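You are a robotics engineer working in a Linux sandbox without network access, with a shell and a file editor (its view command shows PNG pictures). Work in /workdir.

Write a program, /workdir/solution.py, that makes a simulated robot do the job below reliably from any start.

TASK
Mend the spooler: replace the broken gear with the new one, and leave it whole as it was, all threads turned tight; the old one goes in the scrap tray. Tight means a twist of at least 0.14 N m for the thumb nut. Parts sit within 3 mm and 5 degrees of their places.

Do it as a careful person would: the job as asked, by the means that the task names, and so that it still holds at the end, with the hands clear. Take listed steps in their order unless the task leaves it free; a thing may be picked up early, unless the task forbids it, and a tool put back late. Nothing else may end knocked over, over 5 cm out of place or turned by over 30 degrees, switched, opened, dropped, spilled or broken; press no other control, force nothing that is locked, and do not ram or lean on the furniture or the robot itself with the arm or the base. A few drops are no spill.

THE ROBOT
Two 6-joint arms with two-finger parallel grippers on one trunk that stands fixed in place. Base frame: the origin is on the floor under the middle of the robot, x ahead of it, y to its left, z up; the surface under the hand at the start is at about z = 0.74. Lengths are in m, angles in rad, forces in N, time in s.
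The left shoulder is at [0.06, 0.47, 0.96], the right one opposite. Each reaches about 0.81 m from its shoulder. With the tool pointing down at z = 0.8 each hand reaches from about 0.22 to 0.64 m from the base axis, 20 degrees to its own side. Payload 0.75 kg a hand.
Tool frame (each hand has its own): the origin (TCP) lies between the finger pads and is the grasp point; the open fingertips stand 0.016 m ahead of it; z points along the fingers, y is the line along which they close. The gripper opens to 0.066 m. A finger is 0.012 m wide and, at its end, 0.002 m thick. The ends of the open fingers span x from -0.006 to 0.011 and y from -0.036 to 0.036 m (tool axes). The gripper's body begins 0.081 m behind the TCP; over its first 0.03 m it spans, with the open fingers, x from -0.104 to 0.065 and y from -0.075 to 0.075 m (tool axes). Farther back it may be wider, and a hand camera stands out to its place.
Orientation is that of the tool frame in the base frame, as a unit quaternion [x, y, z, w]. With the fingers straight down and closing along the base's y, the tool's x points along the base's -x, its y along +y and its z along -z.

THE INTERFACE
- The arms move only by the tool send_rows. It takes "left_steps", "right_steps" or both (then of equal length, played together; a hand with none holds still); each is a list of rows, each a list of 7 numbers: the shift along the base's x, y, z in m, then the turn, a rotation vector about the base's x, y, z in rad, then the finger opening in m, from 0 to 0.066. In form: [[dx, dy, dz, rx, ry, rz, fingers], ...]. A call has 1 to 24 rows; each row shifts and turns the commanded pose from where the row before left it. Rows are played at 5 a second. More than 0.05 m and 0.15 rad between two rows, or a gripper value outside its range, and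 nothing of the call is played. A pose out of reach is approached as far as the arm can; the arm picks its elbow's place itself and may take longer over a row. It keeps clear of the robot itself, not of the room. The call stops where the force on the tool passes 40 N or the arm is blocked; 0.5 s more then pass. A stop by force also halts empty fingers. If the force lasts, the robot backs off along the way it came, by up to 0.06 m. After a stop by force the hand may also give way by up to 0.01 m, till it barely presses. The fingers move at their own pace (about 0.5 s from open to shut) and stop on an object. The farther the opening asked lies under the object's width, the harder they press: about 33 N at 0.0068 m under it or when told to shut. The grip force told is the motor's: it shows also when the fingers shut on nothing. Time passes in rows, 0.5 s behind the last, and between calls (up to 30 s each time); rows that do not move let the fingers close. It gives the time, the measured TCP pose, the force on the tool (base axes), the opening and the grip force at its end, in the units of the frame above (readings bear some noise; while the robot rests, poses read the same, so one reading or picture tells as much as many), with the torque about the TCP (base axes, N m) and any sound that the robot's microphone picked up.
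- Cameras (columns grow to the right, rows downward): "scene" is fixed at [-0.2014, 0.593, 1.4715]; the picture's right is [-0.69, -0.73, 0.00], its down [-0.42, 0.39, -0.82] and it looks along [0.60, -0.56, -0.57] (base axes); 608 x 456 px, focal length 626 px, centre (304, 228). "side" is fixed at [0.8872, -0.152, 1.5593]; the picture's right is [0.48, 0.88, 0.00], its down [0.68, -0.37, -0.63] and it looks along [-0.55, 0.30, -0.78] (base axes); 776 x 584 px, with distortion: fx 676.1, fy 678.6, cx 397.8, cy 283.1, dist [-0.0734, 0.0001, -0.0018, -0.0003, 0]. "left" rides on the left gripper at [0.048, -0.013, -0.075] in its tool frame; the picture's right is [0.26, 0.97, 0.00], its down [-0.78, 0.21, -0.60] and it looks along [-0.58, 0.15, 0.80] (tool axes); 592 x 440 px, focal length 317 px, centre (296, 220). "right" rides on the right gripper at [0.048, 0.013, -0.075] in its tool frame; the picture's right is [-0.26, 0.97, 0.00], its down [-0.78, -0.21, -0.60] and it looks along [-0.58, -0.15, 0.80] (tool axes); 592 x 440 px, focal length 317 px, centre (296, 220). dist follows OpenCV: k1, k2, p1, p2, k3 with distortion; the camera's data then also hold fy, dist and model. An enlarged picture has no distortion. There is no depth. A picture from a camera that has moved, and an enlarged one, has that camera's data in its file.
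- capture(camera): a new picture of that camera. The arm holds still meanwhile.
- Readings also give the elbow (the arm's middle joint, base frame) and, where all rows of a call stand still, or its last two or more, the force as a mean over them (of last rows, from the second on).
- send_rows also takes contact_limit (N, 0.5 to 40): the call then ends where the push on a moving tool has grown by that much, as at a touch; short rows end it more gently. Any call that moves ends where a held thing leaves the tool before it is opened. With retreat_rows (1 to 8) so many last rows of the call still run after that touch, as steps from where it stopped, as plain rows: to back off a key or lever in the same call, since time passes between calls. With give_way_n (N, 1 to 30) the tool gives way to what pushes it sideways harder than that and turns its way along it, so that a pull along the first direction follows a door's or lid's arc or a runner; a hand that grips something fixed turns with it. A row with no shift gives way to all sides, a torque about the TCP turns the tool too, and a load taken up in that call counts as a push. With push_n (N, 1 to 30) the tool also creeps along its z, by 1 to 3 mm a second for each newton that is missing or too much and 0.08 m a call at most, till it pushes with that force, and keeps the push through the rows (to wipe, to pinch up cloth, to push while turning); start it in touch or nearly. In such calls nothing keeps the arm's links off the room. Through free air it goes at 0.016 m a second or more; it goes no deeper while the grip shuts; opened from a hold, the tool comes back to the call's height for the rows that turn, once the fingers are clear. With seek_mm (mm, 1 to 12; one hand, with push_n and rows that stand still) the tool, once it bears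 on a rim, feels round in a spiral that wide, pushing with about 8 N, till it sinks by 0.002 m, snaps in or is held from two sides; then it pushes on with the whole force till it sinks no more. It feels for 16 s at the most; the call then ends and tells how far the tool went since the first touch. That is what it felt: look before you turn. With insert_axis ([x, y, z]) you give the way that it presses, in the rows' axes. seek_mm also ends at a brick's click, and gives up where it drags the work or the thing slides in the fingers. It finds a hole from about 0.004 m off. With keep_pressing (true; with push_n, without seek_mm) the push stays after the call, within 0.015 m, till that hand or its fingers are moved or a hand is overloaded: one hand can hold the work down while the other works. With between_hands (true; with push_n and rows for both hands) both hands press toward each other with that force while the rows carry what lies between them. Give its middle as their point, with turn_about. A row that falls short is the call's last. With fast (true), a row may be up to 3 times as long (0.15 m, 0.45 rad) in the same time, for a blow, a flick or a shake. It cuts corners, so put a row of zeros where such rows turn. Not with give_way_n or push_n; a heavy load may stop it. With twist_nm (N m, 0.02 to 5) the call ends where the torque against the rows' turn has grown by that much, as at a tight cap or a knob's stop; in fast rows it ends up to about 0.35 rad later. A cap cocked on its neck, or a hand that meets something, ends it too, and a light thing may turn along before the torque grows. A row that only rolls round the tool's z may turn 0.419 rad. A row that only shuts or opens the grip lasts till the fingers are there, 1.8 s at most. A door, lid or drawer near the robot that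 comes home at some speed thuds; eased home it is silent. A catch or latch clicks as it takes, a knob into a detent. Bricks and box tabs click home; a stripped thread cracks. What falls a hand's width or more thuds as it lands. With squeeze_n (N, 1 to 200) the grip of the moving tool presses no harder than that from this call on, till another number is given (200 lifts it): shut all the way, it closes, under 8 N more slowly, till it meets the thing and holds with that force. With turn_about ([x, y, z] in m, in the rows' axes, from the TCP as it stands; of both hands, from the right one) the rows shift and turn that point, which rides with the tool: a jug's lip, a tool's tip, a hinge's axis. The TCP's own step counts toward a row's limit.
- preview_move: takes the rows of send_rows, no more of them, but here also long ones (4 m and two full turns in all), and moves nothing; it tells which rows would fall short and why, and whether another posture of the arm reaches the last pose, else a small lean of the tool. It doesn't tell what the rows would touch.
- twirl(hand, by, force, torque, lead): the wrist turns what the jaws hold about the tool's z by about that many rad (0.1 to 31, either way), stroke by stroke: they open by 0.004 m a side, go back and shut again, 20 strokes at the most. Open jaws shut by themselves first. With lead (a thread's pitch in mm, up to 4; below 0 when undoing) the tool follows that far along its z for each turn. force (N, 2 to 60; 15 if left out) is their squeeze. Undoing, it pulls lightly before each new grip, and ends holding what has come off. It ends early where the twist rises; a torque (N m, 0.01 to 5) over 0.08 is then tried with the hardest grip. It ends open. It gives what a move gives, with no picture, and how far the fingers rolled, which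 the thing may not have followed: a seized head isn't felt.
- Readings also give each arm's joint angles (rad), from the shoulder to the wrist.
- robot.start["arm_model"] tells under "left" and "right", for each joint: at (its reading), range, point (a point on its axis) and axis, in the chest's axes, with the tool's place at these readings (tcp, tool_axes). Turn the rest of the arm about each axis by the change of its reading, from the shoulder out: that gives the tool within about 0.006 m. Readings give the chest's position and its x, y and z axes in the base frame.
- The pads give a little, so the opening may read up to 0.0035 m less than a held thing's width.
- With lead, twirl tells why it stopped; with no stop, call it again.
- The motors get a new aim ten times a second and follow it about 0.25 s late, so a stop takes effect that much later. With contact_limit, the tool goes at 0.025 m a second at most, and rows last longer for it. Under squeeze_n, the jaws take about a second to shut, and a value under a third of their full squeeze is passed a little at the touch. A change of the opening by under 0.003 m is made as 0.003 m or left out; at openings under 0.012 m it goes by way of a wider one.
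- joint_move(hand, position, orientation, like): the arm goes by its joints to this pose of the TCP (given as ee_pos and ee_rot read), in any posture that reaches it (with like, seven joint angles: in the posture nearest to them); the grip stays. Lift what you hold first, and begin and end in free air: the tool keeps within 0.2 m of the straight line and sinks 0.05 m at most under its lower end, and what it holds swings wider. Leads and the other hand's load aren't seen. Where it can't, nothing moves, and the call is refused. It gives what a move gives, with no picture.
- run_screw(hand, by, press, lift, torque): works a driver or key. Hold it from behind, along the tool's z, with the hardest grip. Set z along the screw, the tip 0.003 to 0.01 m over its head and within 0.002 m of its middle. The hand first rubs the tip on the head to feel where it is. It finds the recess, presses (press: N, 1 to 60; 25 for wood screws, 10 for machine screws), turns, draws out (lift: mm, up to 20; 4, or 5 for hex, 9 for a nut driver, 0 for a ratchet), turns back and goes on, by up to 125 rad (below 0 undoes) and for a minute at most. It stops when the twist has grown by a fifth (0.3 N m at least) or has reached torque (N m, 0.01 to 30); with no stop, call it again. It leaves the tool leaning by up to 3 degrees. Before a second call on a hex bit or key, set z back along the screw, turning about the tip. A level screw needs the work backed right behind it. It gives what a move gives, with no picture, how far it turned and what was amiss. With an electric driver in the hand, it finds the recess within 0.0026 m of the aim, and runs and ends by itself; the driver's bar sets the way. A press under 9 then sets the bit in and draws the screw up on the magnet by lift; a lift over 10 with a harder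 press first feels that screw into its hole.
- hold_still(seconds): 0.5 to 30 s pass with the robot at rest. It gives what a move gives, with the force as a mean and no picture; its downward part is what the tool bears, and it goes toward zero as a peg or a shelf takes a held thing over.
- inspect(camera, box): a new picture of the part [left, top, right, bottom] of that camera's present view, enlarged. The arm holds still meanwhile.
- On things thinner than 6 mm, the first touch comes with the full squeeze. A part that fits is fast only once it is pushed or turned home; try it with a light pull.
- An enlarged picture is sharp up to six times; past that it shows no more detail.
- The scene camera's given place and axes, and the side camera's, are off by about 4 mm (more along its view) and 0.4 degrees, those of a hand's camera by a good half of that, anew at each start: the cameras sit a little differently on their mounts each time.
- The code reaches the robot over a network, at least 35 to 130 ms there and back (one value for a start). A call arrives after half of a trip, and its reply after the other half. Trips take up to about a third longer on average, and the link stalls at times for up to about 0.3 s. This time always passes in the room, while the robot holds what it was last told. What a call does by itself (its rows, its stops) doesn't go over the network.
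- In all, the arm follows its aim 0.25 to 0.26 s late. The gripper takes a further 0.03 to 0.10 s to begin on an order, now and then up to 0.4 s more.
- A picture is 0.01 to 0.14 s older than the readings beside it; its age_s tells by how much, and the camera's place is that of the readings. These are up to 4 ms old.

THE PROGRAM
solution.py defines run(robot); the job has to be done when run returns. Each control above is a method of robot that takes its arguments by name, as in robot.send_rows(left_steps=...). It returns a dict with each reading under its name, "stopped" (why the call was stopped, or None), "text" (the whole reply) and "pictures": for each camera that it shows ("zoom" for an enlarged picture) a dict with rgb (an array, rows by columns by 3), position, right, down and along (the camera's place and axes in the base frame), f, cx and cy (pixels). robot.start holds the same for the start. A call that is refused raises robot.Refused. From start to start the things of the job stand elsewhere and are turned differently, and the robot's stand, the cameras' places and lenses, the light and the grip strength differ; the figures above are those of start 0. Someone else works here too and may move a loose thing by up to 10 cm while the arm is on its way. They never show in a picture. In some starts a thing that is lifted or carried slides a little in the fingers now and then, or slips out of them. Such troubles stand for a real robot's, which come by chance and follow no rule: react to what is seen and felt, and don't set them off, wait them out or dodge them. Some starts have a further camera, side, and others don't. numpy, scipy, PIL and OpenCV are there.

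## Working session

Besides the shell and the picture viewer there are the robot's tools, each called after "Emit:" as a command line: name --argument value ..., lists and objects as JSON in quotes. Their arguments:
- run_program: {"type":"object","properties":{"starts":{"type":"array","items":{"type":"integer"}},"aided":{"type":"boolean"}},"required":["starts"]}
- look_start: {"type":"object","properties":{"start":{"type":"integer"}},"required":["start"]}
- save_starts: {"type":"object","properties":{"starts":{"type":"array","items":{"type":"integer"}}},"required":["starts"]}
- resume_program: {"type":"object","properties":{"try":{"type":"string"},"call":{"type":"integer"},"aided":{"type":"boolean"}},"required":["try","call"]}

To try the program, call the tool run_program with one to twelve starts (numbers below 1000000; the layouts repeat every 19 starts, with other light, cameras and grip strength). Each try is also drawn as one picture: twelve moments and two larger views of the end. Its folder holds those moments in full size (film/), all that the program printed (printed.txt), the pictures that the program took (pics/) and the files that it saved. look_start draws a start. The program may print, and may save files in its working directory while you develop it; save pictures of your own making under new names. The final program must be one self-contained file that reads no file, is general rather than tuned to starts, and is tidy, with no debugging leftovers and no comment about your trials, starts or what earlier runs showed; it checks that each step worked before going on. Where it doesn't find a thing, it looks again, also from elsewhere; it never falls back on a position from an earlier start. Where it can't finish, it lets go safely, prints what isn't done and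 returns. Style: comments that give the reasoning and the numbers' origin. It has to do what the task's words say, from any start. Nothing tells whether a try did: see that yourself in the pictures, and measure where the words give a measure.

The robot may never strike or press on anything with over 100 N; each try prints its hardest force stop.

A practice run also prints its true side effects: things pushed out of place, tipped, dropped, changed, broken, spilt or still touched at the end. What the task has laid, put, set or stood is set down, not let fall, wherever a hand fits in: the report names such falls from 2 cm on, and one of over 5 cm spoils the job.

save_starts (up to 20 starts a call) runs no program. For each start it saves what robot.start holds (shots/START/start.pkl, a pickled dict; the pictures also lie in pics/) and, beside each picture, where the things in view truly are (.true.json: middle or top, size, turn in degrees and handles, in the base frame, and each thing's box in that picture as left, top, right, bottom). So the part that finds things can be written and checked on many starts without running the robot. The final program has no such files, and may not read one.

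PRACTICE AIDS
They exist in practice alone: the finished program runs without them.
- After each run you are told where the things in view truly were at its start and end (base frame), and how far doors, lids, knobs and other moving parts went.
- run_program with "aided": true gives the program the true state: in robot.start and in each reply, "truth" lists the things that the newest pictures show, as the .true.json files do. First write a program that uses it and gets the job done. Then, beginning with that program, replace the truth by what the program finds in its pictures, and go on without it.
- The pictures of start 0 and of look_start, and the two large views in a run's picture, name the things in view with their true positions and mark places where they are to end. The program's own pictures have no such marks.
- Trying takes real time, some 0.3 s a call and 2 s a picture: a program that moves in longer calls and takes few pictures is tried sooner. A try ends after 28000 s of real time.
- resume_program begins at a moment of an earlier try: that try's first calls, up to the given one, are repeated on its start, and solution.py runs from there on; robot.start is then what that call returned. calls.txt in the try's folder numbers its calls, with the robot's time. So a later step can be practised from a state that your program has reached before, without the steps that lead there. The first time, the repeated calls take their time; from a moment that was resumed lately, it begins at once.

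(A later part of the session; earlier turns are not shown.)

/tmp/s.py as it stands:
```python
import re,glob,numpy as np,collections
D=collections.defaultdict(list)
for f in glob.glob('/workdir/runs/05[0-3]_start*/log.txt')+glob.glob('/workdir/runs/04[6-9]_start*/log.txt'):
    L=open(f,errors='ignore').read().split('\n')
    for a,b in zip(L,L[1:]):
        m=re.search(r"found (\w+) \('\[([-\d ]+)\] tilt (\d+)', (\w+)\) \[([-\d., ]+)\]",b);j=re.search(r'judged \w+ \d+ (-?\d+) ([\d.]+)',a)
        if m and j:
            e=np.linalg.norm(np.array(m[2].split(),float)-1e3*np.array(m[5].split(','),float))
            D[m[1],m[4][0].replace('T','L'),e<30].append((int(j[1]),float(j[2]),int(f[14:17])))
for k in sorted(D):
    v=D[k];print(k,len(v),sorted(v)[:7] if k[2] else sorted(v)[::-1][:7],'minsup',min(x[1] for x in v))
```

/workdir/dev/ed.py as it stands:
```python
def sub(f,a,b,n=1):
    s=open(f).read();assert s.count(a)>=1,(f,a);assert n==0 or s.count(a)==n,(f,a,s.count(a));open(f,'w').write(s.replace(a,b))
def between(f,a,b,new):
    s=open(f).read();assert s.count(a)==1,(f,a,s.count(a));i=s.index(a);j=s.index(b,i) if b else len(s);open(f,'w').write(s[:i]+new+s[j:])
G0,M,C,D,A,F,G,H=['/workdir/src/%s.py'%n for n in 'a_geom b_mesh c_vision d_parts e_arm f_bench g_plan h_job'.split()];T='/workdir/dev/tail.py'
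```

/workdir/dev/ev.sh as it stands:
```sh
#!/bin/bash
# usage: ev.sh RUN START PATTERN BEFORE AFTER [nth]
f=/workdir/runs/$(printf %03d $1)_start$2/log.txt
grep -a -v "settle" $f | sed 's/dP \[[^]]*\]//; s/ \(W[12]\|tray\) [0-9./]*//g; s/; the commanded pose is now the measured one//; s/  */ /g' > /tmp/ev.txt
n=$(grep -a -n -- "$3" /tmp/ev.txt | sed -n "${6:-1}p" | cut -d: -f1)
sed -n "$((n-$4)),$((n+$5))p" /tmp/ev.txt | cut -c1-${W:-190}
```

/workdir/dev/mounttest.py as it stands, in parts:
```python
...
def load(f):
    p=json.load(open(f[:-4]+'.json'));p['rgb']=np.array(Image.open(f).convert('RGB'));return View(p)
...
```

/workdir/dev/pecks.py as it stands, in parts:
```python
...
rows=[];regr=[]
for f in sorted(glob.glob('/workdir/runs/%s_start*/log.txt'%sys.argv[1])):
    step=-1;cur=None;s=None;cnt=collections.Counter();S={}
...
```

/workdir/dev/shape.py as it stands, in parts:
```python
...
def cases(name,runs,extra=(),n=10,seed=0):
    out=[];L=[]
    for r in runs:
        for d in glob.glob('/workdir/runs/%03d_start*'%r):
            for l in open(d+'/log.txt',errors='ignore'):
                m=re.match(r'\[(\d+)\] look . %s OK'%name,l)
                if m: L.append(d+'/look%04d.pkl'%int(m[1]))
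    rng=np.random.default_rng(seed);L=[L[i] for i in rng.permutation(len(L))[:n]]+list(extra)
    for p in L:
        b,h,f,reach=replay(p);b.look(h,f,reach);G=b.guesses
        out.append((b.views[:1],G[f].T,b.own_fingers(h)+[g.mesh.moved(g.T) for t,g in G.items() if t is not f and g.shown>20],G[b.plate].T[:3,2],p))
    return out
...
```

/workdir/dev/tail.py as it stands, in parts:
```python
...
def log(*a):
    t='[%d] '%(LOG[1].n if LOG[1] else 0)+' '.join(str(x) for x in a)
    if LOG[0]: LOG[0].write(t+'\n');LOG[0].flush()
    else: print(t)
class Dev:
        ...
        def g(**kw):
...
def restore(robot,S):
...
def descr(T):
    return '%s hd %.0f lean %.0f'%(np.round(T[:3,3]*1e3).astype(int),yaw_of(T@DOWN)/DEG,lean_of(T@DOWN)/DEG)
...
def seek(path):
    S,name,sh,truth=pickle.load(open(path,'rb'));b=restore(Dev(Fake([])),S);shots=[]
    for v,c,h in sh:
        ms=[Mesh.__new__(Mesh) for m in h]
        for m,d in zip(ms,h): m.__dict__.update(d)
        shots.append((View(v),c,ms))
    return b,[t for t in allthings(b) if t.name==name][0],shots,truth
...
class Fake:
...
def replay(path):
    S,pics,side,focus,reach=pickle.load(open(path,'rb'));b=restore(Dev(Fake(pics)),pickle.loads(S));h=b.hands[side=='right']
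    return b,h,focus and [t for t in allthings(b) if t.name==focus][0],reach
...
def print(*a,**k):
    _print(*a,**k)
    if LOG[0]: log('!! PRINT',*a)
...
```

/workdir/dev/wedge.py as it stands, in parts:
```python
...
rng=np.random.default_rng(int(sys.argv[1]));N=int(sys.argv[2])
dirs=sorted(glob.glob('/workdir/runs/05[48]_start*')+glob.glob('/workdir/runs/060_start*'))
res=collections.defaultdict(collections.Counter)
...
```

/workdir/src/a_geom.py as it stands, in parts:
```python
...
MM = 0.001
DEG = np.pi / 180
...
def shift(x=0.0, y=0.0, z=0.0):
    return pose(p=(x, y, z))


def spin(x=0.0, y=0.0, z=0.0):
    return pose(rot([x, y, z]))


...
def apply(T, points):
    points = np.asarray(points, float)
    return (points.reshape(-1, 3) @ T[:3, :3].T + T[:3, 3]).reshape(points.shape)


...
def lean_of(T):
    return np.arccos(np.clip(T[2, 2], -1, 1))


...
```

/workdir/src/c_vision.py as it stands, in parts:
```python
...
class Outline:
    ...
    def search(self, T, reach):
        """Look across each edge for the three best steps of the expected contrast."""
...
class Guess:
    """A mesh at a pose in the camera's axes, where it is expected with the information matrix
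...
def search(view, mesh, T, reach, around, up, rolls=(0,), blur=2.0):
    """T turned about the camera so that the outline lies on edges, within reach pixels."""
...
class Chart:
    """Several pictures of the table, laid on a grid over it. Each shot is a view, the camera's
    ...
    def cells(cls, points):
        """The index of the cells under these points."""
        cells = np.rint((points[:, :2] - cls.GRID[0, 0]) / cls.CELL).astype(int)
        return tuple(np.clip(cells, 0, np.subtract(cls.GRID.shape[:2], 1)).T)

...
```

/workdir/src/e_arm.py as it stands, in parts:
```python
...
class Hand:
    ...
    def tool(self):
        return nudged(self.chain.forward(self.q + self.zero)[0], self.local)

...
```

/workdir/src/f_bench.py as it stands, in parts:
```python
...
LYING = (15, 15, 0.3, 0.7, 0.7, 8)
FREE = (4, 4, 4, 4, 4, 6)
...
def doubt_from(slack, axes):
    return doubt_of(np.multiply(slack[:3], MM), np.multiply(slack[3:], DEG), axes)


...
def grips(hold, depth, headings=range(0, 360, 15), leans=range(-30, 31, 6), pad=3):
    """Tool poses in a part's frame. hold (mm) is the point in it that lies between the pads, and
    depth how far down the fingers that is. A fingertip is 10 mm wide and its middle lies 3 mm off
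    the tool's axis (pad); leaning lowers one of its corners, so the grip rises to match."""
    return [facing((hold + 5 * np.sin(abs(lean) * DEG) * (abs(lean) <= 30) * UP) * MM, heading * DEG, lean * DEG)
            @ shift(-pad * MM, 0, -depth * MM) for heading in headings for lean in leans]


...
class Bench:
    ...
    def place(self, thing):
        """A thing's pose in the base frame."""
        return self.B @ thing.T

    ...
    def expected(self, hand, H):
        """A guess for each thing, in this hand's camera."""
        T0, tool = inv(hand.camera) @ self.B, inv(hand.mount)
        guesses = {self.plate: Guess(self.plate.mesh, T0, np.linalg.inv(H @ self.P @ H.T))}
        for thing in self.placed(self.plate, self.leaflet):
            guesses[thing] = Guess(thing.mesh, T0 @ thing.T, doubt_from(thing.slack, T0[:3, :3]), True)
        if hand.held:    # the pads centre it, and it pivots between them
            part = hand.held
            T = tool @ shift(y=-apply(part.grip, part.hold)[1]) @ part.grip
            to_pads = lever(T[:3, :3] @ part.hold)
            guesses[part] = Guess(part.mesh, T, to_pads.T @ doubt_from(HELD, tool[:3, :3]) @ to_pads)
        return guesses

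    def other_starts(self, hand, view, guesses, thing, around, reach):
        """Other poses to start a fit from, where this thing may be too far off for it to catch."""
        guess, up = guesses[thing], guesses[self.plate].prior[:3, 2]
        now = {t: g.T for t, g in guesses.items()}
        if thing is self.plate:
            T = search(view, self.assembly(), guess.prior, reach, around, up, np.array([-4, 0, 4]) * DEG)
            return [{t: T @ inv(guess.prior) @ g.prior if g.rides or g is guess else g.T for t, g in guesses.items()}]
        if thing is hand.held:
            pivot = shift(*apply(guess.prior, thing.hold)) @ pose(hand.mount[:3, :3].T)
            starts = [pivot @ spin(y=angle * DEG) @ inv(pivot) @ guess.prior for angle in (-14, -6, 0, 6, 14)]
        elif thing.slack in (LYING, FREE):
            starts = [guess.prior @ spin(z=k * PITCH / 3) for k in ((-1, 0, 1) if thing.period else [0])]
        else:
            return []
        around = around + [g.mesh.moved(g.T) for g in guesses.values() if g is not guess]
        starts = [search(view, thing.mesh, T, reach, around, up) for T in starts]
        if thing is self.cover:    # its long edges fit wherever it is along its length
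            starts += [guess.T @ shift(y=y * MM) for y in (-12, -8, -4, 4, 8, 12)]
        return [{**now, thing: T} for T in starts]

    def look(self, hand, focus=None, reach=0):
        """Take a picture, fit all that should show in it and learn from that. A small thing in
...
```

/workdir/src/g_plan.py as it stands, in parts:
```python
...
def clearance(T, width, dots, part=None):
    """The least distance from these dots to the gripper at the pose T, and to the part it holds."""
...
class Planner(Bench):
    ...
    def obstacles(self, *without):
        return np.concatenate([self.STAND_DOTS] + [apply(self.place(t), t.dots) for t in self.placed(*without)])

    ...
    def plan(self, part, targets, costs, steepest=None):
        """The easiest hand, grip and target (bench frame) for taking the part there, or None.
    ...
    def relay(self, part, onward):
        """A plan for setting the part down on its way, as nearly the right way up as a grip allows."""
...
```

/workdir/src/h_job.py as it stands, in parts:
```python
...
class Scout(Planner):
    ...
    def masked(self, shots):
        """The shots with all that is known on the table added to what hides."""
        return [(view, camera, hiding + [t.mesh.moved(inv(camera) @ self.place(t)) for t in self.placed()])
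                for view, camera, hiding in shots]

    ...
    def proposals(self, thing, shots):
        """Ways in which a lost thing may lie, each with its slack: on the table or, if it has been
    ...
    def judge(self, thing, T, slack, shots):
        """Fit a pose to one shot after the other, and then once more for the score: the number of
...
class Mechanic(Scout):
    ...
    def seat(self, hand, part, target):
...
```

View /tmp/v.png

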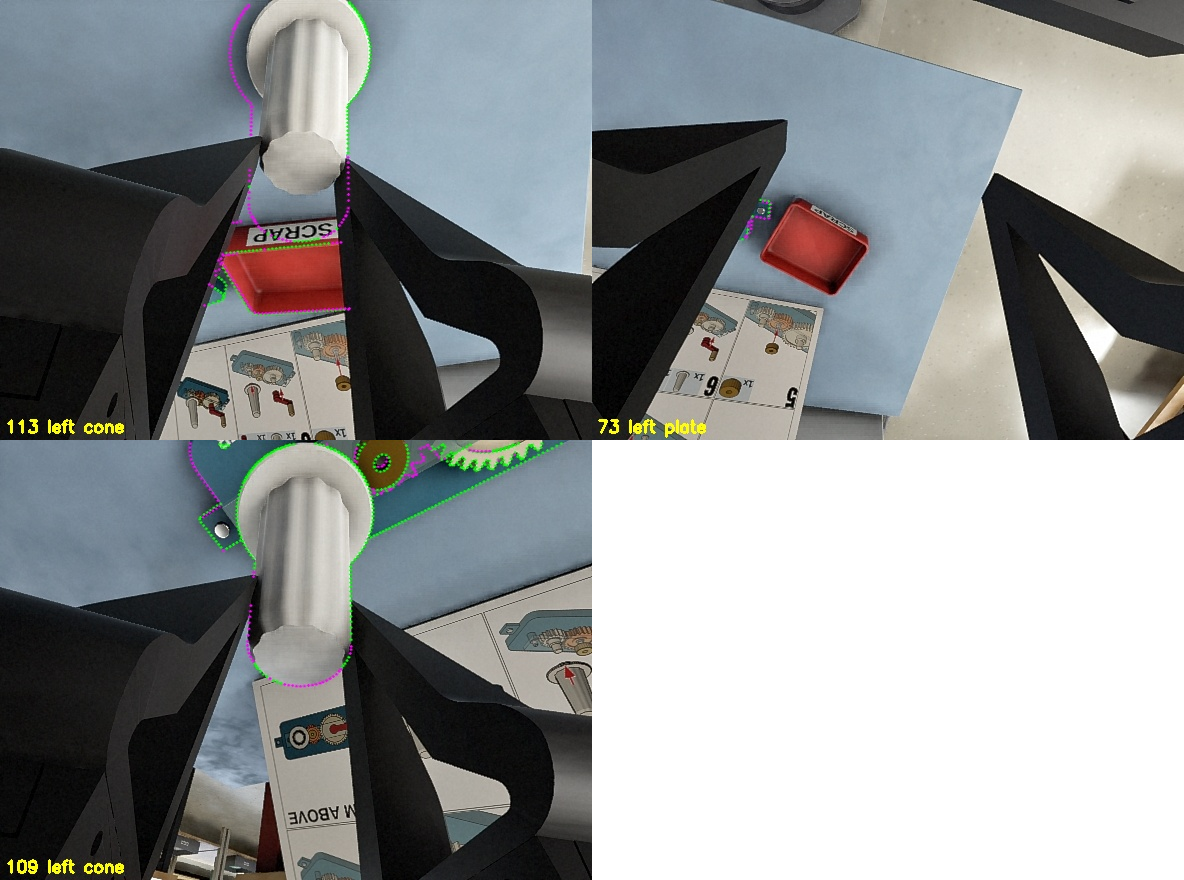

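```bash
cd /workdir && sed -n '/^class Guess/,/^class Chart/p' src/c_vision.py; cat dev/v.py; cat dev/dw.py
```

```text
class Guess:
    """A mesh at a pose in the camera's axes, where it is expected with the information matrix
    doubt. A guess that rides is expected to move along with the first guess of its fit.
    The fit leaves here the pose and its covariance, the number of outline points that should show
    (shown), that of those on edges (count), their share (support) and the verdict (seen)."""

    def __init__(self, mesh, T, doubt, rides=False, start=None):
        self.mesh, self.prior, self.doubt, self.rides = mesh, T, doubt, rides
        self.T = T if start is None else start
        self.outlines, self.traced = [], None

    def trace(self, views, around, up):
        self.traced = self.T
        outlines = [Outline(view, self.mesh, self.T, around, up) for view in views]
        self.outlines = [outline for outline in outlines if len(outline.points) > 5]

    def stale(self):
        return self.traced is None or abs(gap(self.T, self.traced) / np.repeat([MM, DEG], 3)).max() > 1


def lever(arm):
    """How a nudge about one point shows at another, arm away from it."""
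    matrix = np.eye(6)
    matrix[:3, 3:] = np.cross(arm, np.eye(3))
    return matrix


def fit(views, guesses, around, up, reaches=(6, 3, 2)):
    """Move the guesses till their outlines lie on the edges of the views, which share one camera
    pose. reaches tells for each round how many pixels away an edge is sought."""
    first, size = guesses[0], 6 * len(guesses)
    for reach in reaches:
        solids = [(guess, guess.mesh.moved(guess.T)) for guess in guesses]
        for guess in guesses:
            if guess.stale():
                guess.trace(views, around + [m for g, m in solids if g is not guess], up)
            for outline in guess.outlines:
                outline.search(guess.T, np.ceil(reach * outline.view.blur) + 1)
        for spread in np.geomspace(reach, max(reach / 3, 1.0), 5):
            information, pull = np.zeros((size, size)), np.zeros(size)
            for k, guess in enumerate(guesses):
                own, J, prior = slice(6 * k, 6 * k + 6), np.eye(6, size, 6 * k), guess.prior
                if guess.rides:
                    prior = first.T @ inv(first.prior) @ prior
                    J[:, :6] = -lever(prior[:3, 3] - first.T[:3, 3])
                information += J.T @ guess.doubt @ J
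                pull += J.T @ guess.doubt @ gap(prior, guess.T)
                for outline in guess.outlines:
                    miss, weight, J = outline.misses(guess.T, spread * outline.view.blur)
                    # Neighbouring points err alike, so each counts as if good to about 2 pixels.
                    weight = weight / (2 * spread * outline.view.blur) ** 2
                    information[own, own] += J.T @ (J * weight[:, None])
                    pull[own] += J.T @ (weight * miss)
            covariance = np.linalg.inv(information)
            for guess, step in zip(guesses, (covariance @ pull).reshape(-1, 6)):
                guess.T = nudged(guess.T, step)
    for k, guess in enumerate(guesses):
        hits = np.concatenate([[0]] + [o.misses(guess.T, 1.5 * o.view.blur)[1] for o in guess.outlines])
        guess.support, guess.count, guess.shown = hits.mean(), hits.sum(), len(hits) - 1
        guess.seen = guess.support > 0.3 and guess.count > 25
        guess.covariance = covariance[6 * k:6 * k + 6, 6 * k:6 * k + 6]


def doubt_of(metres, radians, axes=np.eye(3)):
    """An information matrix from standard deviations along and about the given axes."""
    both = np.kron(np.eye(2), axes)
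    spread = np.r_[np.broadcast_to(metres, 3), np.broadcast_to(radians, 3)]
    return both @ np.diag(spread ** -2.0) @ both.T


def search(view, mesh, T, reach, around, up, rolls=(0,), blur=2.0):
    """T turned about the camera so that the outline lies on edges, within reach pixels."""
    outline = Outline(view, mesh, T, around, up)
    if len(outline.points) < 20:
        return T
    middle = unit(apply(T, outline.points).mean(0))
    found = []
    for roll in rolls:
        rolled = pose(rot(middle * roll)) @ T
        offset, score = outline.best_shift(rolled, int(reach), blur)
        aim = unit(view.rays(view.project(middle) + offset))
        found.append((pose(swing(middle, aim)) @ rolled, score))
    return max(found, key=lambda f: f[1])[0]


# ---------------------------------------------------------------- finding a thing by its colours

def chroma(rgb):
    """Hue and saturation as a vector, shortened for vivid colours, and a little of the brightness."""
    rgb = np.asarray(rgb, np.float32) + 4
    total = rgb.sum(-1)
    r, g, b = np.moveaxis(rgb, -1, 0) / total
    hue = np.stack([0.866 * (r - b), g - (r + b) / 2], -1)
    return np.concatenate([hue / np.sqrt(norm(hue) + 0.03)[..., None], 0.1 * np.log(total)[..., None]], -1)


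def silhouette(view, meshes, margin):
    mask = np.zeros(view.rgb.shape[:2], np.uint8)
    for mesh in meshes:
        for corners in view.project(mesh.quads[mesh.fronts & (mesh.quads[..., 2].min(1) > 2 * MM)]):
            cv2.fillConvexPoly(mask, np.int32(np.clip(corners, -1e4, 1e4)), 1)
    return cv2.dilate(mask, np.ones((2 * margin + 1,) * 2)) > 0


def top_view(mesh):
    """Sample points of what shows from above, and of the table round it, with their colours."""
    lens = View({"rgb": np.zeros((1, 1, 3)), "f": 2000, "cx": 0.5, "cy": 0.5, "position": 2 * UP,
                 "right": (1, 0, 0), "down": (0, -1, 0), "along": -UP})    # a pixel is 1 mm
    mesh = mesh.moved(inv(lens.camera))
    corners = lens.project(mesh.quads.reshape(-1, 3))
    pixels = np.stack(np.meshgrid(*map(np.arange, corners.min(0) - 15, corners.max(0) + 15, (3, 3))), -1)
    depth, colour, _ = cast(lens, [mesh], pixels.reshape(-1, 2), -UP)
    points = np.c_[pixels.reshape(-1, 2) * (MM, -MM), np.maximum(2 - depth, 0)]
    bare = (colour == PAINT_RGB[PAINT_INDEX["table"]]).all(1)
    away = 3 * cv2.distanceTransform(np.uint8(bare).reshape(pixels.shape[:2]), cv2.DIST_L2, 3).ravel()
    pick = np.random.default_rng(0).permutation
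    on, off = pick(np.flatnonzero(~bare))[:160], pick(np.flatnonzero((away > 5) & (away < 14)))[:80]
    return points[on], colour[on], points[off]


class Chart:
import sys,cv2,glob
from plot import grid
ims=[]
for a in sys.argv[1:]:
    r,s,n=a.split(':');ims+= [cv2.imread(f) for f in sorted(glob.glob('/workdir/runs/%03d_start%s/f%s*.jpg'%(int(r),s,n.zfill(4+2*('_' in n)))))]
grid(ims,3 if len(ims)>4 else 2,'/tmp/v.png');print(len(ims))
import glob,os
os.chdir('/tmp')
for f in sorted(glob.glob('/workdir/src/*.py'))+['/workdir/dev/tail.py']:
    exec(compile(open(f).read(),f,'exec'))
from plot import panel,grid
def R(n,s=None): return sorted(glob.glob('/workdir/runs/%03d_start%s'%(n,'*' if s is None else s)))[-1]+'/'
```

```bash
cd /workdir && cat > /tmp/e1.py <<'EOF'
from ed import *
sub(F,'''        if thing is self.cover:    # its long edges''','''        if thing is hand.held:     # a tall part can slide a long way down in the fingers
            starts += [shift(*-slid * up) @ guess.prior for slid in np.arange(7 * MM, thing.mesh.high[2] / 3, 7 * MM)]
        if thing is self.cover:    # its long edges''')
EOF
dev/py /tmp/e1.py; cat > /tmp/t5.py <<'EOF'
from dw import *
import sys,re
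for d in sorted(glob.glob('/workdir/runs/05[48]_start*')+glob.glob('/workdir/runs/06[04]_start*')):
    for l in open(d+'/log.txt',errors='ignore'):
        m=re.match(r'\[(\d+)\] look . (cone|crank) .*inhand',l)
        if m:
            s=re.search(m[2]+r' (\d\.\d\d)/(\d+)',l)
            if s and float(s[1])<(.55 if m[2]=='cone' else .36):
                print(d[14:],m[1],'WAS',s[0],l[l.index('| d'):].strip())
                b,h,f,reach=replay(d+'/look%04d.pkl'%int(m[1]));b.look(h,f,reach)
EOF
timeout 560 dev/py /tmp/t5.py 2>&1 | sed 's/^\[[0-9]*\] look.* \(c[a-z]* [0-9./]*\) .*| d/    NOW \1 | d/; s/^\[[0-9]*\] look.* \(c[a-z]* [0-9./]*\) | d/    NOW \1 | d/' | cut -c1-150 | head -70
```

```text
058_start72 98 WAS cone 0.54/195 | d [-0.2  0.6 -0.2 -0.3 -0.2 -0.2] inhand [ 2.9  0.2 11.2]
    NOW cone 0.54/195 | d [-0.2  0.6 -0.2 -0.3 -0.2 -0.2] inhand [ 2.9  0.2 11.2]
060_start86 1000 WAS cone 0.25/89 | d [ 2.3 -0.8  3.5  0.3 -0.1 -0.6] inhand [ 4.8 -0.2 14.3]
    NOW cone 0.26/91 | d [ 2.3 -0.9  3.6  0.4 -0.1 -0.7] inhand [ 4.8 -0.3 14.4]
060_start86 1004 WAS cone 0.35/107 | d [ 1.4 -0.7  4.7  0.2 -0.2 -0.8] inhand [ 6.4 -0.3 18.9]
    NOW cone 0.41/118 | d [ 0.9 -0.7  6.8  0.3 -1.7 -0.7] inhand [ 8.1 -0.2 20.8]
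064_start113 113 WAS cone 0.38/110 | d [ 7.7 -4.4  0.4  2.2  6.2 -3.5] inhand [ 1.2 -0.2 11.6]
    NOW cone 0.38/110 | d [ 7.7 -4.4  0.4  2.2  6.2 -3.5] inhand [ 1.2 -0.2 11.6]
064_start113 126 WAS cone 0.24/62 | d [10.2  1.8  0.4 -0.5  7.6  3.4] inhand [ 1.5 -0.5 15.7]
    NOW cone 0.17/46 | d [ 3.3  0.2  1.1 -0.1  2.6  0.8] inhand [ 1.2 -0.2 11.6]
064_start113 139 WAS cone 0.21/52 | d [ 2.7 -0.3 -1.2  0.1  2.8  0.1] inhand [ 1.5 -0.5 15.7]
    NOW cone 0.22/54 | d [ 2.6 -0.4 -0.4  0.1  2.5 -0.1] inhand [ 1.5 -0.5 15.7]
064_start113 155 WAS cone 0.36/90 | d [ 2.9 -2.6  0.7  0.7  2.  -2.7] inhand [ 2.2 -0.2 17.6]
    NOW cone 0.80/174 | d [ 1.6  1.  14.3 -0.6 -3.5  0.6] inhand [ 7.4 -0.1 28.1]
064_start113 171 WAS cone 0.38/98 | d [ 2.6 -1.9 -5.4  0.5  3.8 -1.8] inhand [ 0.5 -0.  14.8]
    NOW cone 0.38/98 | d [ 2.6 -1.9 -5.4  0.5  3.8 -1.8] inhand [ 0.5 -0.  14.8]
064_start113 187 WAS cone 0.35/90 | d [-4.2  0.7  3.3 -0.2 -4.   0.7] inhand [ 1.   0.  15.5]
    NOW cone 0.35/90 | d [-4.2  0.7  3.3 -0.2 -4.   0.7] inhand [ 1.   0.  15.5]
064_start113 203 WAS cone 0.35/89 | d [-4.2  0.9  3.  -0.2 -3.8  1. ] inhand [ 1.4  0.1 16.3]
    NOW cone 0.35/89 | d [-4.2  0.9  3.  -0.2 -3.8  1. ] inhand [ 1.4  0.1 16.3]
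064_start113 215 WAS cone 0.47/120 | d [-8.4  3.9 12.8 -1.  -8.   4.4] inhand [ 3.   0.7 25.4]
    NOW cone 0.47/120 | d [-8.4  3.9 12.8 -1.  -8.   4.4] inhand [ 3.   0.7 25.4]
064_start114 910 WAS crank 0.07/34 | d [-10.2   0.4  -1.1   0.1  -0.6   1.9] inhand [ 3.5  0.3 11.8]
    NOW crank 0.07/34 | d [-10.2   0.4  -1.1   0.1  -0.6   1.9] inhand [ 3.5  0.3 11.8]
```

```bash
cd /workdir && cat > /tmp/t6.py <<'EOF'
from dw import *
d='/workdir/runs/064_start113'
for z in (2.5,6,10,20):
    HELD=(2.5,.5,z,1,5,3);print('z',z)
    for dd,n in [(d,n) for n in (109,113,126,139,155,171,187,203,215)]+[('/workdir/runs/060_start86',n) for n in (1000,1004)]:
        b,h,f,reach=replay(dd+'/look%04d.pkl'%n);b.look(h,f,reach)
EOF
timeout 560 dev/py /tmp/t6.py 2>&1 | sed 's/^\(\[[0-9]*\]\) look.* \(cone [0-9./]*\) | d/\1 \2 | d/' | cut -c1-150; dev/py dev/v.py 60:86:1000 60:86:1004; W=200 dev/ev.sh 60 86 "=== STEP 9" 0 40 | grep -v travel
```

```text
z 2.5
[0] cone 0.72/245 | d [-2.1 -0.4 -0.1  0.4 -1.7 -0.1] inhand [1.5 0.1 9. ]
[0] cone 0.38/110 | d [ 7.7 -4.4  0.4  2.2  6.2 -3.5] inhand [ 1.2 -0.2 11.6]
[0] cone 0.17/46 | d [ 3.3  0.2  1.1 -0.1  2.6  0.8] inhand [ 1.2 -0.2 11.6]
[0] cone 0.22/54 | d [ 2.6 -0.4 -0.4  0.1  2.5 -0.1] inhand [ 1.5 -0.5 15.7]
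[0] cone 0.80/174 | d [ 1.6  1.  14.3 -0.6 -3.5  0.6] inhand [ 7.4 -0.1 28.1]
[0] cone 0.38/98 | d [ 2.6 -1.9 -5.4  0.5  3.8 -1.8] inhand [ 0.5 -0.  14.8]
[0] cone 0.35/90 | d [-4.2  0.7  3.3 -0.2 -4.   0.7] inhand [ 1.   0.  15.5]
[0] cone 0.35/89 | d [-4.2  0.9  3.  -0.2 -3.8  1. ] inhand [ 1.4  0.1 16.3]
[0] cone 0.47/120 | d [-8.4  3.9 12.8 -1.  -8.   4.4] inhand [ 3.   0.7 25.4]
[0] cone 0.26/91 | d [ 2.3 -0.9  3.6  0.4 -0.1 -0.7] inhand [ 4.8 -0.3 14.4]
[0] cone 0.41/118 | d [ 0.9 -0.7  6.8  0.3 -1.7 -0.7] inhand [ 8.1 -0.2 20.8]
z 6
[0] cone 0.72/245 | d [-2.1 -0.4 -0.1  0.4 -1.7 -0.1] inhand [1.5 0.1 9. ]
[0] cone 0.38/110 | d [ 7.7 -4.4  0.4  2.2  6.2 -3.5] inhand [ 1.2 -0.2 11.6]
[0] cone 0.17/46 | d [ 3.3  0.2  1.1 -0.1  2.6  0.8] inhand [ 1.2 -0.2 11.6]
[0] cone 0.22/54 | d [ 2.6 -0.4 -0.4  0.1  2.5 -0.1] inhand [ 1.5 -0.5 15.7]
[0] cone 0.80/174 | d [ 1.6  1.  14.3 -0.6 -3.5  0.6] inhand [ 7.4 -0.1 28.1]
[0] cone 0.38/98 | d [ 2.6 -1.9 -5.4  0.5  3.8 -1.8] inhand [ 0.5 -0.  14.8]
[0] cone 0.35/90 | d [-4.2  0.7  3.3 -0.2 -4.   0.7] inhand [ 1.   0.  15.5]
[0] cone 0.35/89 | d [-4.2  0.9  3.  -0.2 -3.8  1. ] inhand [ 1.4  0.1 16.3]
[0] cone 0.47/120 | d [-8.4  3.9 12.8 -1.  -8.   4.4] inhand [ 3.   0.7 25.4]
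[0] cone 0.26/91 | d [ 2.3 -0.9  3.6  0.4 -0.1 -0.7] inhand [ 4.8 -0.3 14.4]
[0] cone 0.41/118 | d [ 0.9 -0.7  6.8  0.3 -1.7 -0.7] inhand [ 8.1 -0.2 20.8]
z 10
[0] cone 0.72/245 | d [-2.1 -0.4 -0.1  0.4 -1.7 -0.1] inhand [1.5 0.1 9. ]
[0] cone 0.38/110 | d [ 7.7 -4.4  0.4  2.2  6.2 -3.5] inhand [ 1.2 -0.2 11.6]
[0] cone 0.17/46 | d [ 3.3  0.2  1.1 -0.1  2.6  0.8] inhand [ 1.2 -0.2 11.6]
[0] cone 0.22/54 | d [ 2.6 -0.4 -0.4  0.1  2.5 -0.1] inhand [ 1.5 -0.5 15.7]
[0] cone 0.80/174 | d [ 1.6  1.  14.3 -0.6 -3.5  0.6] inhand [ 7.4 -0.1 28.1]
[0] cone 0.38/98 | d [ 2.6 -1.9 -5.4  0.5  3.8 -1.8] inhand [ 0.5 -0.  14.8]
[0] cone 0.35/90 | d [-4.2  0.7  3.3 -0.2 -4.   0.7] inhand [ 1.   0.  15.5]
[0] cone 0.35/89 | d [-4.2  0.9  3.  -0.2 -3.8  1. ] inhand [ 1.4  0.1 16.3]
[0] cone 0.47/120 | d [-8.4  3.9 12.8 -1.  -8.   4.4] inhand [ 3.   0.7 25.4]
[0] cone 0.26/91 | d [ 2.3 -0.9  3.6  0.4 -0.1 -0.7] inhand [ 4.8 -0.3 14.4]
[0] cone 0.41/118 | d [ 0.9 -0.7  6.8  0.3 -1.7 -0.7] inhand [ 8.1 -0.2 20.8]
z 20
[0] cone 0.72/245 | d [-2.1 -0.4 -0.1  0.4 -1.7 -0.1] inhand [1.5 0.1 9. ]
[0] cone 0.38/110 | d [ 7.7 -4.4  0.4  2.2  6.2 -3.5] inhand [ 1.2 -0.2 11.6]
[0] cone 0.17/46 | d [ 3.3  0.2  1.1 -0.1  2.6  0.8] inhand [ 1.2 -0.2 11.6]
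[0] cone 0.22/54 | d [ 2.6 -0.4 -0.4  0.1  2.5 -0.1] inhand [ 1.5 -0.5 15.7]
[0] cone 0.80/174 | d [ 1.6  1.  14.3 -0.6 -3.5  0.6] inhand [ 7.4 -0.1 28.1]
[0] cone 0.38/98 | d [ 2.6 -1.9 -5.4  0.5  3.8 -1.8] inhand [ 0.5 -0.  14.8]
[0] cone 0.35/90 | d [-4.2  0.7  3.3 -0.2 -4.   0.7] inhand [ 1.   0.  15.5]
[0] cone 0.35/89 | d [-4.2  0.9  3.  -0.2 -3.8  1. ] inhand [ 1.4  0.1 16.3]
[0] cone 0.47/120 | d [-8.4  3.9 12.8 -1.  -8.   4.4] inhand [ 3.   0.7 25.4]
[0] cone 0.26/91 | d [ 2.3 -0.9  3.6  0.4 -0.1 -0.7] inhand [ 4.8 -0.3 14.4]
[0] cone 0.41/118 | d [ 0.9 -0.7  6.8  0.3 -1.7 -0.7] inhand [ 8.1 -0.2 20.8]
2
[982] === STEP 9 putting on the cone t 1055.9
[982] plan cone right [ 440 -285 827] hd 45 lean 6 s0.409 c1000 -> [479 -71 865] hd 45 lean 6 s0.567 c114 0.0s
[985] look r cone OK 0.2s cone 0.86/158 | d [ 1.4 0.3 -0. 0.1 -0.4 0.8]
[988] look r cone OK 0.1s plate 0.65/23 cone 0.80/242 | d [-0.1 0.1 -0. 0. -0.3 -0.6]
[995] advance left -0.0 xy [-0.1 -0.1] z/F 18.5/-0 16.8/2 13.7/1 10.5/1 8.4/1 5.8/1 3.1/1 -0.0/1
[998] grip w 28.8 force 32.5 {}
[1000] look r cone OK 0.7s cone 0.25/89 | d [ 2.3 -0.8 3.5 0.3 -0.1 -0.6] inhand [ 4.8 -0.2 14.3]
[1000] plan cone right [480 -69 868] hd 45 lean 6 s0.571 c113 0.0s
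[1004] look r cone OK 1.2s plate 0.41/112 new 0.47/74 cover 0.59/83 nut 0.76/44 crank 0.74/63 cone 0.35/107 | d [ 1.4 -0.7 4.7 0.2 -0.2 -0.8] inhand [ 6.4 -0.3 18.9]
[1010] look r cone OK 1.2s plate 0.44/131 new 0.46/71 cover 0.61/86 nut 0.78/56 crank 0.75/68 cone 0.76/232 | d [-1.1 -0.5 7.8 0.4 0.4 0.1] inhand [ 4.8 0.1 26.8]
[1020] advance left 13.1 xy [-2.4 -0.6] z/F 15.7/-1 16.9/-1 17.2/-0 15.6/-2 13.0/2 13.0/3 13.1/7
[1029] advance left 12.9 xy [-1.2 -0.8] z/F 13.0/-1 12.9/1 12.8/1 13.0/-0 12.9/6
[1049] advance left 1.8 xy [-1.1 -1. ] z/F 17.3/-2 17.1/-0 18.2/-1 17.5/1 13.7/-0 11.0/-0 8.3/0 5.5/0 5.0/0 3.4/2 2.5/1 1.9/7 1.8/10 2.0/2 1.9/5 1.8/9
[1055] !! heard: snap
[1055] press F 0.2 -> -0.4/5 -0.4/8 -0.5/14 -0.5/17 -0.7/18 -1.4/25 snapped True
[1060] look r cone OK 0.2s plate 0.52/164 new 0.44/71 cover 0.65/72 nut 0.74/66 crank 0.79/36 cone 0.87/212 | d [ 0.3 0.4 -0.5 -0. -0.5 -1.2]
[1060] sits cone True [ 0.3 0.4 -0.5 -0. -0.5 -1.2] [0.47, -0.074, 0.826] y-91.0 t0
[1062] !! PRINT DONE
[1062] !! PRINT calls 1062 sim 1133 real 854 cpu 84
```

```bash
cd /workdir && cat > /tmp/t6.py <<'EOF'
import dw
from dw import *
d='/workdir/runs/064_start113'
for z in (5,10):
    dw.HELD=(2.5,.5,z,1,5,3);print('z',z)
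    for dd,n in [(d,n) for n in (109,113,126,139,155,171,187,203,215)]+[('/workdir/runs/060_start86',n) for n in (1000,1004)]:
        b,h,f,reach=replay(dd+'/look%04d.pkl'%n);b.look(h,f,reach)
EOF
timeout 560 dev/py /tmp/t6.py 2>&1 | sed 's/^\(\[[0-9]*\]\) look.* \(cone [0-9./]*\) | d/\1 \2 | d/' | cut -c1-150
```

```text
z 5
[0] cone 0.71/246 | d [-2.1 -0.4 -0.1  0.4 -1.7 -0.3] inhand [1.5 0.1 9. ]
[0] cone 0.71/182 | d [ 4.6  1.1 20.2 -0.8 -0.3  0.7] inhand [ 6.4 -0.1 29.1]
[0] cone 0.73/164 | d [ 7.3 -0.6 16.2  0.1  0.9 -0. ] inhand [ 7.3 -0.5 28.2]
[0] cone 0.67/140 | d [-0.  -2.7 14.9  0.4 -4.7 -3.2] inhand [ 7.6 -0.5 28.2]
[0] cone 0.81/170 | d [ 1.6  1.  14.6 -0.5 -3.3  1. ] inhand [ 7.2 -0.1 28.5]
[0] cone 0.50/106 | d [ 1.4  2.6 11.5 -0.6 -1.9  2.8] inhand [ 5.6  0.2 27.9]
[0] cone 0.35/90 | d [-4.2  0.6  3.1 -0.1 -3.9  0.7] inhand [ 0.9  0.  15.3]
[0] cone 0.82/186 | d [-6.2  4.7 17.3 -2.4 -9.6  3.5] inhand [ 6.6 -0.2 27.7]
[0] cone 0.62/153 | d [-8.4  4.  14.9 -1.  -8.6  4.5] inhand [ 3.7  0.7 27.4]
[0] cone 0.74/241 | d [ 2.1 -1.5 16.5  1.1 -0.  -0.6] inhand [ 4.4  0.  27.3]
[0] cone 0.75/213 | d [ 2.  -0.9 12.6  0.7  1.4 -0.3] inhand [ 4.9  0.1 27.2]
z 10
[0] cone 0.72/252 | d [-2.1 -0.4 -0.1  0.3 -1.7 -0.4] inhand [1.5 0.1 9. ]
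[0] cone 0.71/181 | d [ 4.6  1.1 20.4 -0.7 -0.2  0.8] inhand [ 6.3 -0.1 29.3]
[0] cone 0.73/163 | d [ 7.3 -0.6 16.3  0.1  0.9 -0.1] inhand [ 7.2 -0.5 28.3]
[0] cone 0.67/143 | d [-0.  -2.7 15.   0.4 -4.6 -3.2] inhand [ 7.5 -0.5 28.3]
[0] cone 0.80/170 | d [ 1.6  1.  14.7 -0.4 -3.3  1. ] inhand [ 7.1 -0.  28.7]
[0] cone 0.50/105 | d [ 1.3  2.7 11.8 -0.5 -1.9  2.9] inhand [ 5.6  0.3 28.3]
[0] cone 0.49/109 | d [-5.6  4.7 18.2 -0.6 -7.6  5.2] inhand [ 3.6  0.8 28.3]
[0] cone 0.82/187 | d [-6.1  4.7 17.3 -2.4 -9.5  3.7] inhand [ 6.6 -0.1 27.8]
[0] cone 0.63/153 | d [ -8.8   4.1  16.1  -1.8 -10.1   3.3] inhand [ 5.4  0.3 28. ]
[0] cone 0.75/235 | d [ 2.1 -1.5 16.6  1.1 -0.  -0.6] inhand [ 4.4  0.  27.5]
[0] cone 0.76/211 | d [ 2.  -0.9 12.7  0.6  1.4 -0.4] inhand [ 4.8  0.1 27.2]
```

```bash
cd /workdir && cat > /tmp/e1.py <<'EOF'
from ed import *
sub(F,'''        if hand.held:    # the pads centre it, and it pivots between them
''','''        if hand.held:    # the pads centre it, it pivots between them, and a tall part may slide far
''')
sub(F,'''            guesses[part] = Guess(part.mesh, T, to_pads.T @ doubt_from(HELD, tool[:3, :3]) @ to_pads)
''','''            slack = np.maximum(HELD, (0, 0, part.mesh.high[2] / MM / 12, 0, 0, 0))
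            guesses[part] = Guess(part.mesh, T, to_pads.T @ doubt_from(slack, tool[:3, :3]) @ to_pads)
''')
sub(F,'''        if thing is hand.held:     # a tall part can slide a long way down in the fingers
''','''        if thing is hand.held:
''')
EOF
dev/py /tmp/e1.py; cat > /tmp/t5.py <<'EOF'
import dw
from dw import *
import sys,re
dw.log=lambda *a:None
ds=sorted(glob.glob('/workdir/runs/064_start*'))[int(sys.argv[1])::2];rows=[]
for d in ds:
    for l in open(d+'/log.txt',errors='ignore'):
        m=re.match(r'\[(\d+)\] look . (cone|crank) .*inhand \[(.*)\]',l)
        if m:
            s=re.search(m[2]+r' (\d\.\d\d)/(\d+)',l)
            b,h,f,reach=replay(d+'/look%04d.pkl'%int(m[1]));b.look(h,f,reach);g=b.guesses[f]
            dd=apply(f.grip,f.hold)*1e3-np.array(m[3].split(),float);rows.append(dd)
            if abs(dd).max()>.6: print(d[14:],m[1],s and s[0],'-> %.2f/%d'%(g.support,g.count),dd,flush=True)
print(len(rows),np.median(abs(np.array(rows)),0))
EOF
timeout 560 dev/py /tmp/t5.py 0 > /tmp/a.txt 2>&1 & timeout 560 dev/py /tmp/t5.py 1 > /tmp/b.txt 2>&1; wait; cat /tmp/a.txt /tmp/b.txt
```

```text
064_start108 162 crank 0.78/232 -> 0.78/229 [-0.1  0.2  0.9]
75 [0. 0. 0.]
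064_start113 113 cone 0.38/110 -> 0.71/179 [ 5.1  0.1 17.6]
064_start113 126 cone 0.24/62 -> 0.74/161 [ 5.7  0.  12.6]
064_start113 139 cone 0.21/52 -> 0.67/142 [ 6.   0.  12.6]
064_start113 155 cone 0.36/90 -> 0.80/172 [ 4.9  0.2 11. ]
064_start113 171 cone 0.38/98 -> 0.51/105 [ 5.1  0.2 13.4]
064_start113 187 cone 0.35/90 -> 0.40/97 [1.5 0.2 5.2]
064_start113 203 cone 0.35/89 -> 0.82/188 [ 5.2 -0.2 11.5]
064_start113 215 cone 0.47/120 -> 0.63/154 [ 2.5 -0.4  2.5]
064_start115 110 cone 0.72/250 -> 0.69/242 [ 1.4 -0.4  0.3]
69 [0. 0. 0.]
```

```bash
cd /workdir && W=220 dev/ev.sh 64 114 "=== STEP 8" 0 44 | grep -v travel; W=220 dev/ev.sh 64 113 "left the tool" 14 3 | grep -v travel;  W=220 dev/ev.sh 64 110 "left the tool" 14 3 | grep -v travel; dev/py dev/v.py 64:114:910
```

```text
[857] === STEP 8 putting on the crank t 1028.3
[857] plan crank NONE 0.0s
[857] plan crank NONE 0.0s
[857] plan crank NONE 0.0s
[857] plan crank left [377 235 758] hd 81 lean 2 s0.410 c15 -> [276 196 758] hd -90 lean 2 s0.351 c23 0.0s
[860] look l crank OK 0.5s plate 0.34/24 crank 0.48/199 cone 0.55/64 | d [-1.1 0.8 0. -0.3 0.1 0. ]
[862] look l crank OK 0.4s plate 0.27/29 crank 0.38/212 cone 0.47/56 | d [-0.2 -0.2 0. 0.1 -0.3 -1.2]
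[868] advance left -0.4 xy [-0.4 -0.6] z/F 19.0/2 15.7/-0 13.0/1 9.6/1 6.5/0 3.1/1 -0.4/1
[871] grip w 16.3 force 33.2 {}
[873] look l crank OK 0.5s plate 0.29/37 crank 0.47/291 | d [-0.8 0.3 -0.9 0.4 -0.6 0.9] inhand [ 2.3 -0.4 9.1]
[873] plan crank NONE 0.0s
[873] plan crank NONE 0.0s
[873] plan crank NONE 0.0s
[873] plan crank left [276 196 756] hd -89 lean 3 s0.354 c22 0.0s
[877] look l crank OK 1.0s plate 0.27/49 crank 0.49/307 | d [ 0. -0.2 0.1 0.3 -0.2 0.1] inhand [ 2.4 -0.3 8.8]
[884] advance left 6.0 xy [-0.7 -0.1] z/F 13.5/1 11.7/1 8.6/2 6.3/2 6.1/9 6.0/22
[888] look l crank OK 0.8s plate 0.32/133 crank 0.42/222 | d [ 0.8 0.5 -0. -0.3 0.3 0.3]
[888] plan crank NONE 0.0s
[888] plan crank left [277 190 754] hd -89 lean 42 s0.488 c24 -> [299 192 774] hd 37 lean 50 s0.467 c19 0.2s
[891] look l crank OK 0.5s plate 0.37/66 cover 0.57/23 crank 0.50/180 | d [ 0.1 0.4 -0. 0.1 0.1 0.7]
[894] look l crank OK 0.1s plate 0.53/22 crank 0.47/216 | d [-0.1 0.2 -0. -0.2 0.1 -0.3]
[902] advance left 0.9 xy [-0.5 0. ] z/F 17.8/-2 15.1/1 10.2/1 6.5/0 3.0/2 1.0/6 0.9/12 0.9/14
[905] grip w 16.3 force 33.0 {}
[907] look l crank OK 0.4s plate 0.56/25 crank 0.54/284 | d [-0.7 1.6 -1.3 -1.2 -0.7 1.4] inhand [ 3.5 0.3 11.8]
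[907] plan crank NONE 0.0s
[907] plan crank left [300 192 776] hd 37 lean 49 s0.462 c21 0.2s
[910] look l crank NOT SEEN 0.8s plate 0.39/34 cone 0.11/5 crank 0.07/34 | d [-10.2 0.4 -1.1 0.1 -0.6 1.9] inhand [ 3.5 0.3 11.8]
[915] !! stopped: stopped in row 1 (left hand): the held thing left the tool
[915] !! PRINT Trying again: the left arm stopped: stopped in row 1 (left hand): the held thing left the tool
[915] !! RECOVER
[922] look l plate OK 0.3s plate 0.36/160 new 0.17/27 cover 0.45/69 nut 0.51/32 cone 0.81/154
[925] look l plate OK 0.1s plate 0.45/244 new 0.32/22 cover 0.41/42 cone 0.70/110
[929] look l plate NOT SEEN 0.3s plate 0.30/137 new 0.37/21 cover 0.49/50
[932] look l plate OK 0.4s plate 0.38/113 new 0.16/33 cover 0.43/64 nut 0.58/38 cone 0.81/202
[934] look l plate OK 0.1s plate 0.49/111 cover 0.51/27 cone 0.67/108
[934] judged crank 22 218 0.57 [320 251 748] tilt 90 L | 0 0.26 [418 48 753] tilt 90 F | -1 0.24 [472 331 777] tilt 18 F TRUE [0.323, 0.253, 0.75] y110.0 t90
[558] look l old OK 1.3s plate 0.24/53 old 0.66/736 | d [ 0.1 0. -0.1 -0. 0.1 -0.1] inhand [ 1.9 0. 11. ]
[566] advance left 6.0 xy [-1.7 0.5] z/F 15.0/0 13.7/2 11.2/1 7.8/0 6.5/4 6.2/8 6.0/12
[570] look l old OK 0.6s plate 0.26/67 old 0.61/354 | d [ 2.5 -1. 0.4 -0. -0.4 0.1]
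[570] === STEP 5 putting on the new gear t 687.4
[570] plan new right [ 530 -130 761] hd 89 lean 30 s0.538 c55 -> [473 65 777] hd 74 lean 30 s0.593 c9 0.1s
[575] look r new OK 1.1s plate 0.34/66 new 0.72/365 cover 0.43/55 cone 0.63/58 | d [-0.7 0.2 -0. 0.1 -0. 0. ]
[581] look r new OK 0.5s plate 0.31/85 new 0.69/683 cone 0.65/52 | d [-0.1 -0.4 -0.1 0.1 -0.1 -0.1]
[587] advance left -0.2 xy [ 0.1 -0.1] z/F 19.6/-0 18.0/1 16.9/1 11.4/2 7.2/1 3.7/2 -0.2/1
[590] grip w 41.6 force 34.1 {}
[593] look r new OK 1.5s plate 0.50/83 new 0.70/581 | d [ 0.2 -0. -0. 0.1 -0.1 0.2] inhand [ 2.3 -0. 10.8]
[593] plan new right [473 65 776] hd 74 lean 30 s0.594 c9 0.0s
[594] !! stopped: stopped in row 3 (right hand): the held thing left the tool
[594] !! PRINT Trying again: the right arm stopped: stopped in row 3 (right hand): the held thing left the tool
[594] !! RECOVER
[449] look lOK 0.4s old 0.60/332 | d [ 2.6 1.4 -0.2 -0.2 -0. -2.5]
[453] look l old OK 1.0s old 0.61/678 | d [ 0.1 0. -0.2 0. 0.2 -0. ] inhand [ 2.1 0.1 10.6]
[459] advance left 6.4 xy [-1.1 0.2] z/F 11.5/1 8.3/1 6.6/3 6.7/6 6.4/14
[463] look l old OK 0.4s old 0.57/351 | d [ 1.3 -0.1 0.4 0.1 -0.3 0.1]
[463] === STEP 5 putting on the new gear t 544.1
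[463] plan new left [306 -25 758] hd -35 lean 6 s0.542 c50 -> [471 116 774] hd -77 lean 6 s0.531 c10 0.1s
[466] look l new OK 0.4s plate 0.66/97 new 0.66/413 crank 0.64/33 | d [ 0.3 0.5 0.1 -0.1 -0.1 -0.2]
[472] look l new OK 0.1s new 0.66/809 | d [ 0.5 -0. 0. -0.1 0. -0. ]
[478] advance left -1.3 xy [ 0.3 -0.6] z/F 19.2/-1 17.4/1 11.8/1 8.6/1 5.7/1 2.1/1 -1.3/1
[483] grip w 41.2 force 33.0 {}
[486] look l new OK 0.9s new 0.64/712 | d [-0.2 0. -0. -0.1 -0.1 -0.8] inhand [ 2.2 0. 11.5]
[486] plan new left [471 116 774] hd -77 lean 7 s0.529 c10 0.0s
[487] !! stopped: stopped in row 3 (left hand): the held thing left the tool
[487] !! PRINT Trying again: the left arm stopped: stopped in row 3 (left hand): the held thing left the tool
[487] !! RECOVER
1
```

```bash
cd /workdir && cat > /tmp/t7.py <<'EOF'
import dw
from dw import *
import sys,collections
from scipy.spatial import cKDTree
dw.log=lambda *a:None
def extra(p):
    G=grips((0,48,41),11,range(0,360,30),range(-165,181,15))+grips((0,0,10),11,range(0,360,30),range(-165,181,15))
    G=[T for T in G if clearance(T,p.opening,p.dots)>2*MM]
    return G
def grabbable(b,p):
    tg=np.array([p.seat]);return b.plan(p,tg,np.zeros(len(tg))) or b.relay(p,apply(b.B,p.seat[:3,3]))
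def test(b,p,tag):
    g0,c0=p.grips,p.grip_costs
    if grabbable(b,p): return 'ok'
    p.grips=np.r_[g0,EX];p.grip_costs=np.r_[c0,[10]*len(EX)];t0=time.process_time();c=grabbable(b,p)
    print(tag,np.round(apply(p.T,p.middle)*1e3),'tilt %.0f'%(lean_of(p.T)/DEG),c and (c[0].side,descr(b.place(p)@c[1]),'rest %.0f'%(lean_of(c[2])/DEG)),'%.0fs'%(time.process_time()-t0),flush=True)
    return 'extra' if c else 'NONE'
b,t,shots,truth=seek('/workdir/runs/064_start115/seek0964_crank.pkl')
EX=extra(t);print(len(t.grips),len(EX))
if sys.argv[1]=='1':
    m=b.masked(shots);js=[b.judge(t,T,s,m) for T,s in b.proposals(t,shots)];j=max(js,key=lambda j:j[0]);print(j[:2]);t.T,t.slack=j[2],FREE
    print(test(b,t,'115'))
rng=np.random.default_rng(int(sys.argv[1]));res=collections.Counter()
dirs=sorted(glob.glob('/workdir/runs/05[48]_start*')+glob.glob('/workdir/runs/06[04]_start*'))
for it in range(90):
    d=rng.choice(dirs)
    if not os.path.exists(d+'/mark8.pkl'): continue
    b=restore(Dev(Fake([])),pickle.load(open(d+'/mark8.pkl','rb')));p=b.crank;obs=b.obstacles(p)
    while True:
        T=shift(*(p.seat[:2,3]+rng.normal(0,.045,2)))@spin(z=rng.uniform(0,6.3))@p.rests[rng.integers(len(p.rests))]
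        body=apply(b.B@T,p.dots);o=obs[(obs[:,2]>body[:,2].min()+.002)&(obs[:,2]<body[:,2].max()+.03)]
        if cKDTree(o[:,:2]).query(body[:,:2])[0].min()>.0025 and b.top[Chart.cells(body)].all() and T[0,3]<.11: break
    p.T,p.slack=T,LYING;res[test(b,p,d[-11:])]+=1
print(res)
EOF
timeout 560 dev/py /tmp/t7.py 1 > /tmp/a.txt 2>&1 & timeout 560 dev/py /tmp/t7.py 2 > /tmp/b.txt 2>&1; wait; cat /tmp/a.txt /tmp/b.txt
```

```text
110 332
(np.float64(9.5285190726536), np.float64(0.26861948035691957))
115 [ 52. 102.  22.] tilt 18 ('left', '[514 197 774] hd -170 lean 19', 'rest 0') 0s
extra
054_start43 [70.  6. 13.] tilt 148 None 4s
060_start91 [71. 51. 22.] tilt 18 ('left', '[540 140 777] hd 157 lean 17', 'rest 0') 0s
060_start98 [91. 38. 22.] tilt 18 ('right', '[636 -69 774] hd 34 lean 38', 'rest 18') 0s
060_start80 [85. 75. 22.] tilt 18 ('left', '[520  20 775] hd -53 lean 26', 'rest 18') 0s
64_start117 [78. 66. 10.] tilt 90 None 4s
054_start43 [ 24. 152.  13.] tilt 148 ('left', '[428 177 764] hd -31 lean 2', 'rest 148') 5s
054_start46 [ 86. 150.  10.] tilt 90 None 4s
058_start69 [79.  8. 10.] tilt 90 None 4s
Counter({'ok': 68, 'NONE': 4, 'extra': 4})
110 332
060_start86 [ 77. 125.  13.] tilt 148 ('left', '[548 124 763] hd 98 lean 13', 'rest 148') 4s
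058_start75 [96. 34. 10.] tilt 90 None 4s
060_start93 [-106.   97.   10.] tilt 90 None 5s
054_start40 [86. 89. 10.] tilt 90 None 5s
054_start41 [96. 88. 22.] tilt 18 None 4s
054_start48 [ 57. 119.  10.] tilt 90 None 4s
64_start117 [91. 98. 13.] tilt 148 None 4s
054_start49 [-105.   83.   10.] tilt 90 None 4s
Counter({'ok': 76, 'NONE': 7, 'extra': 1})
```

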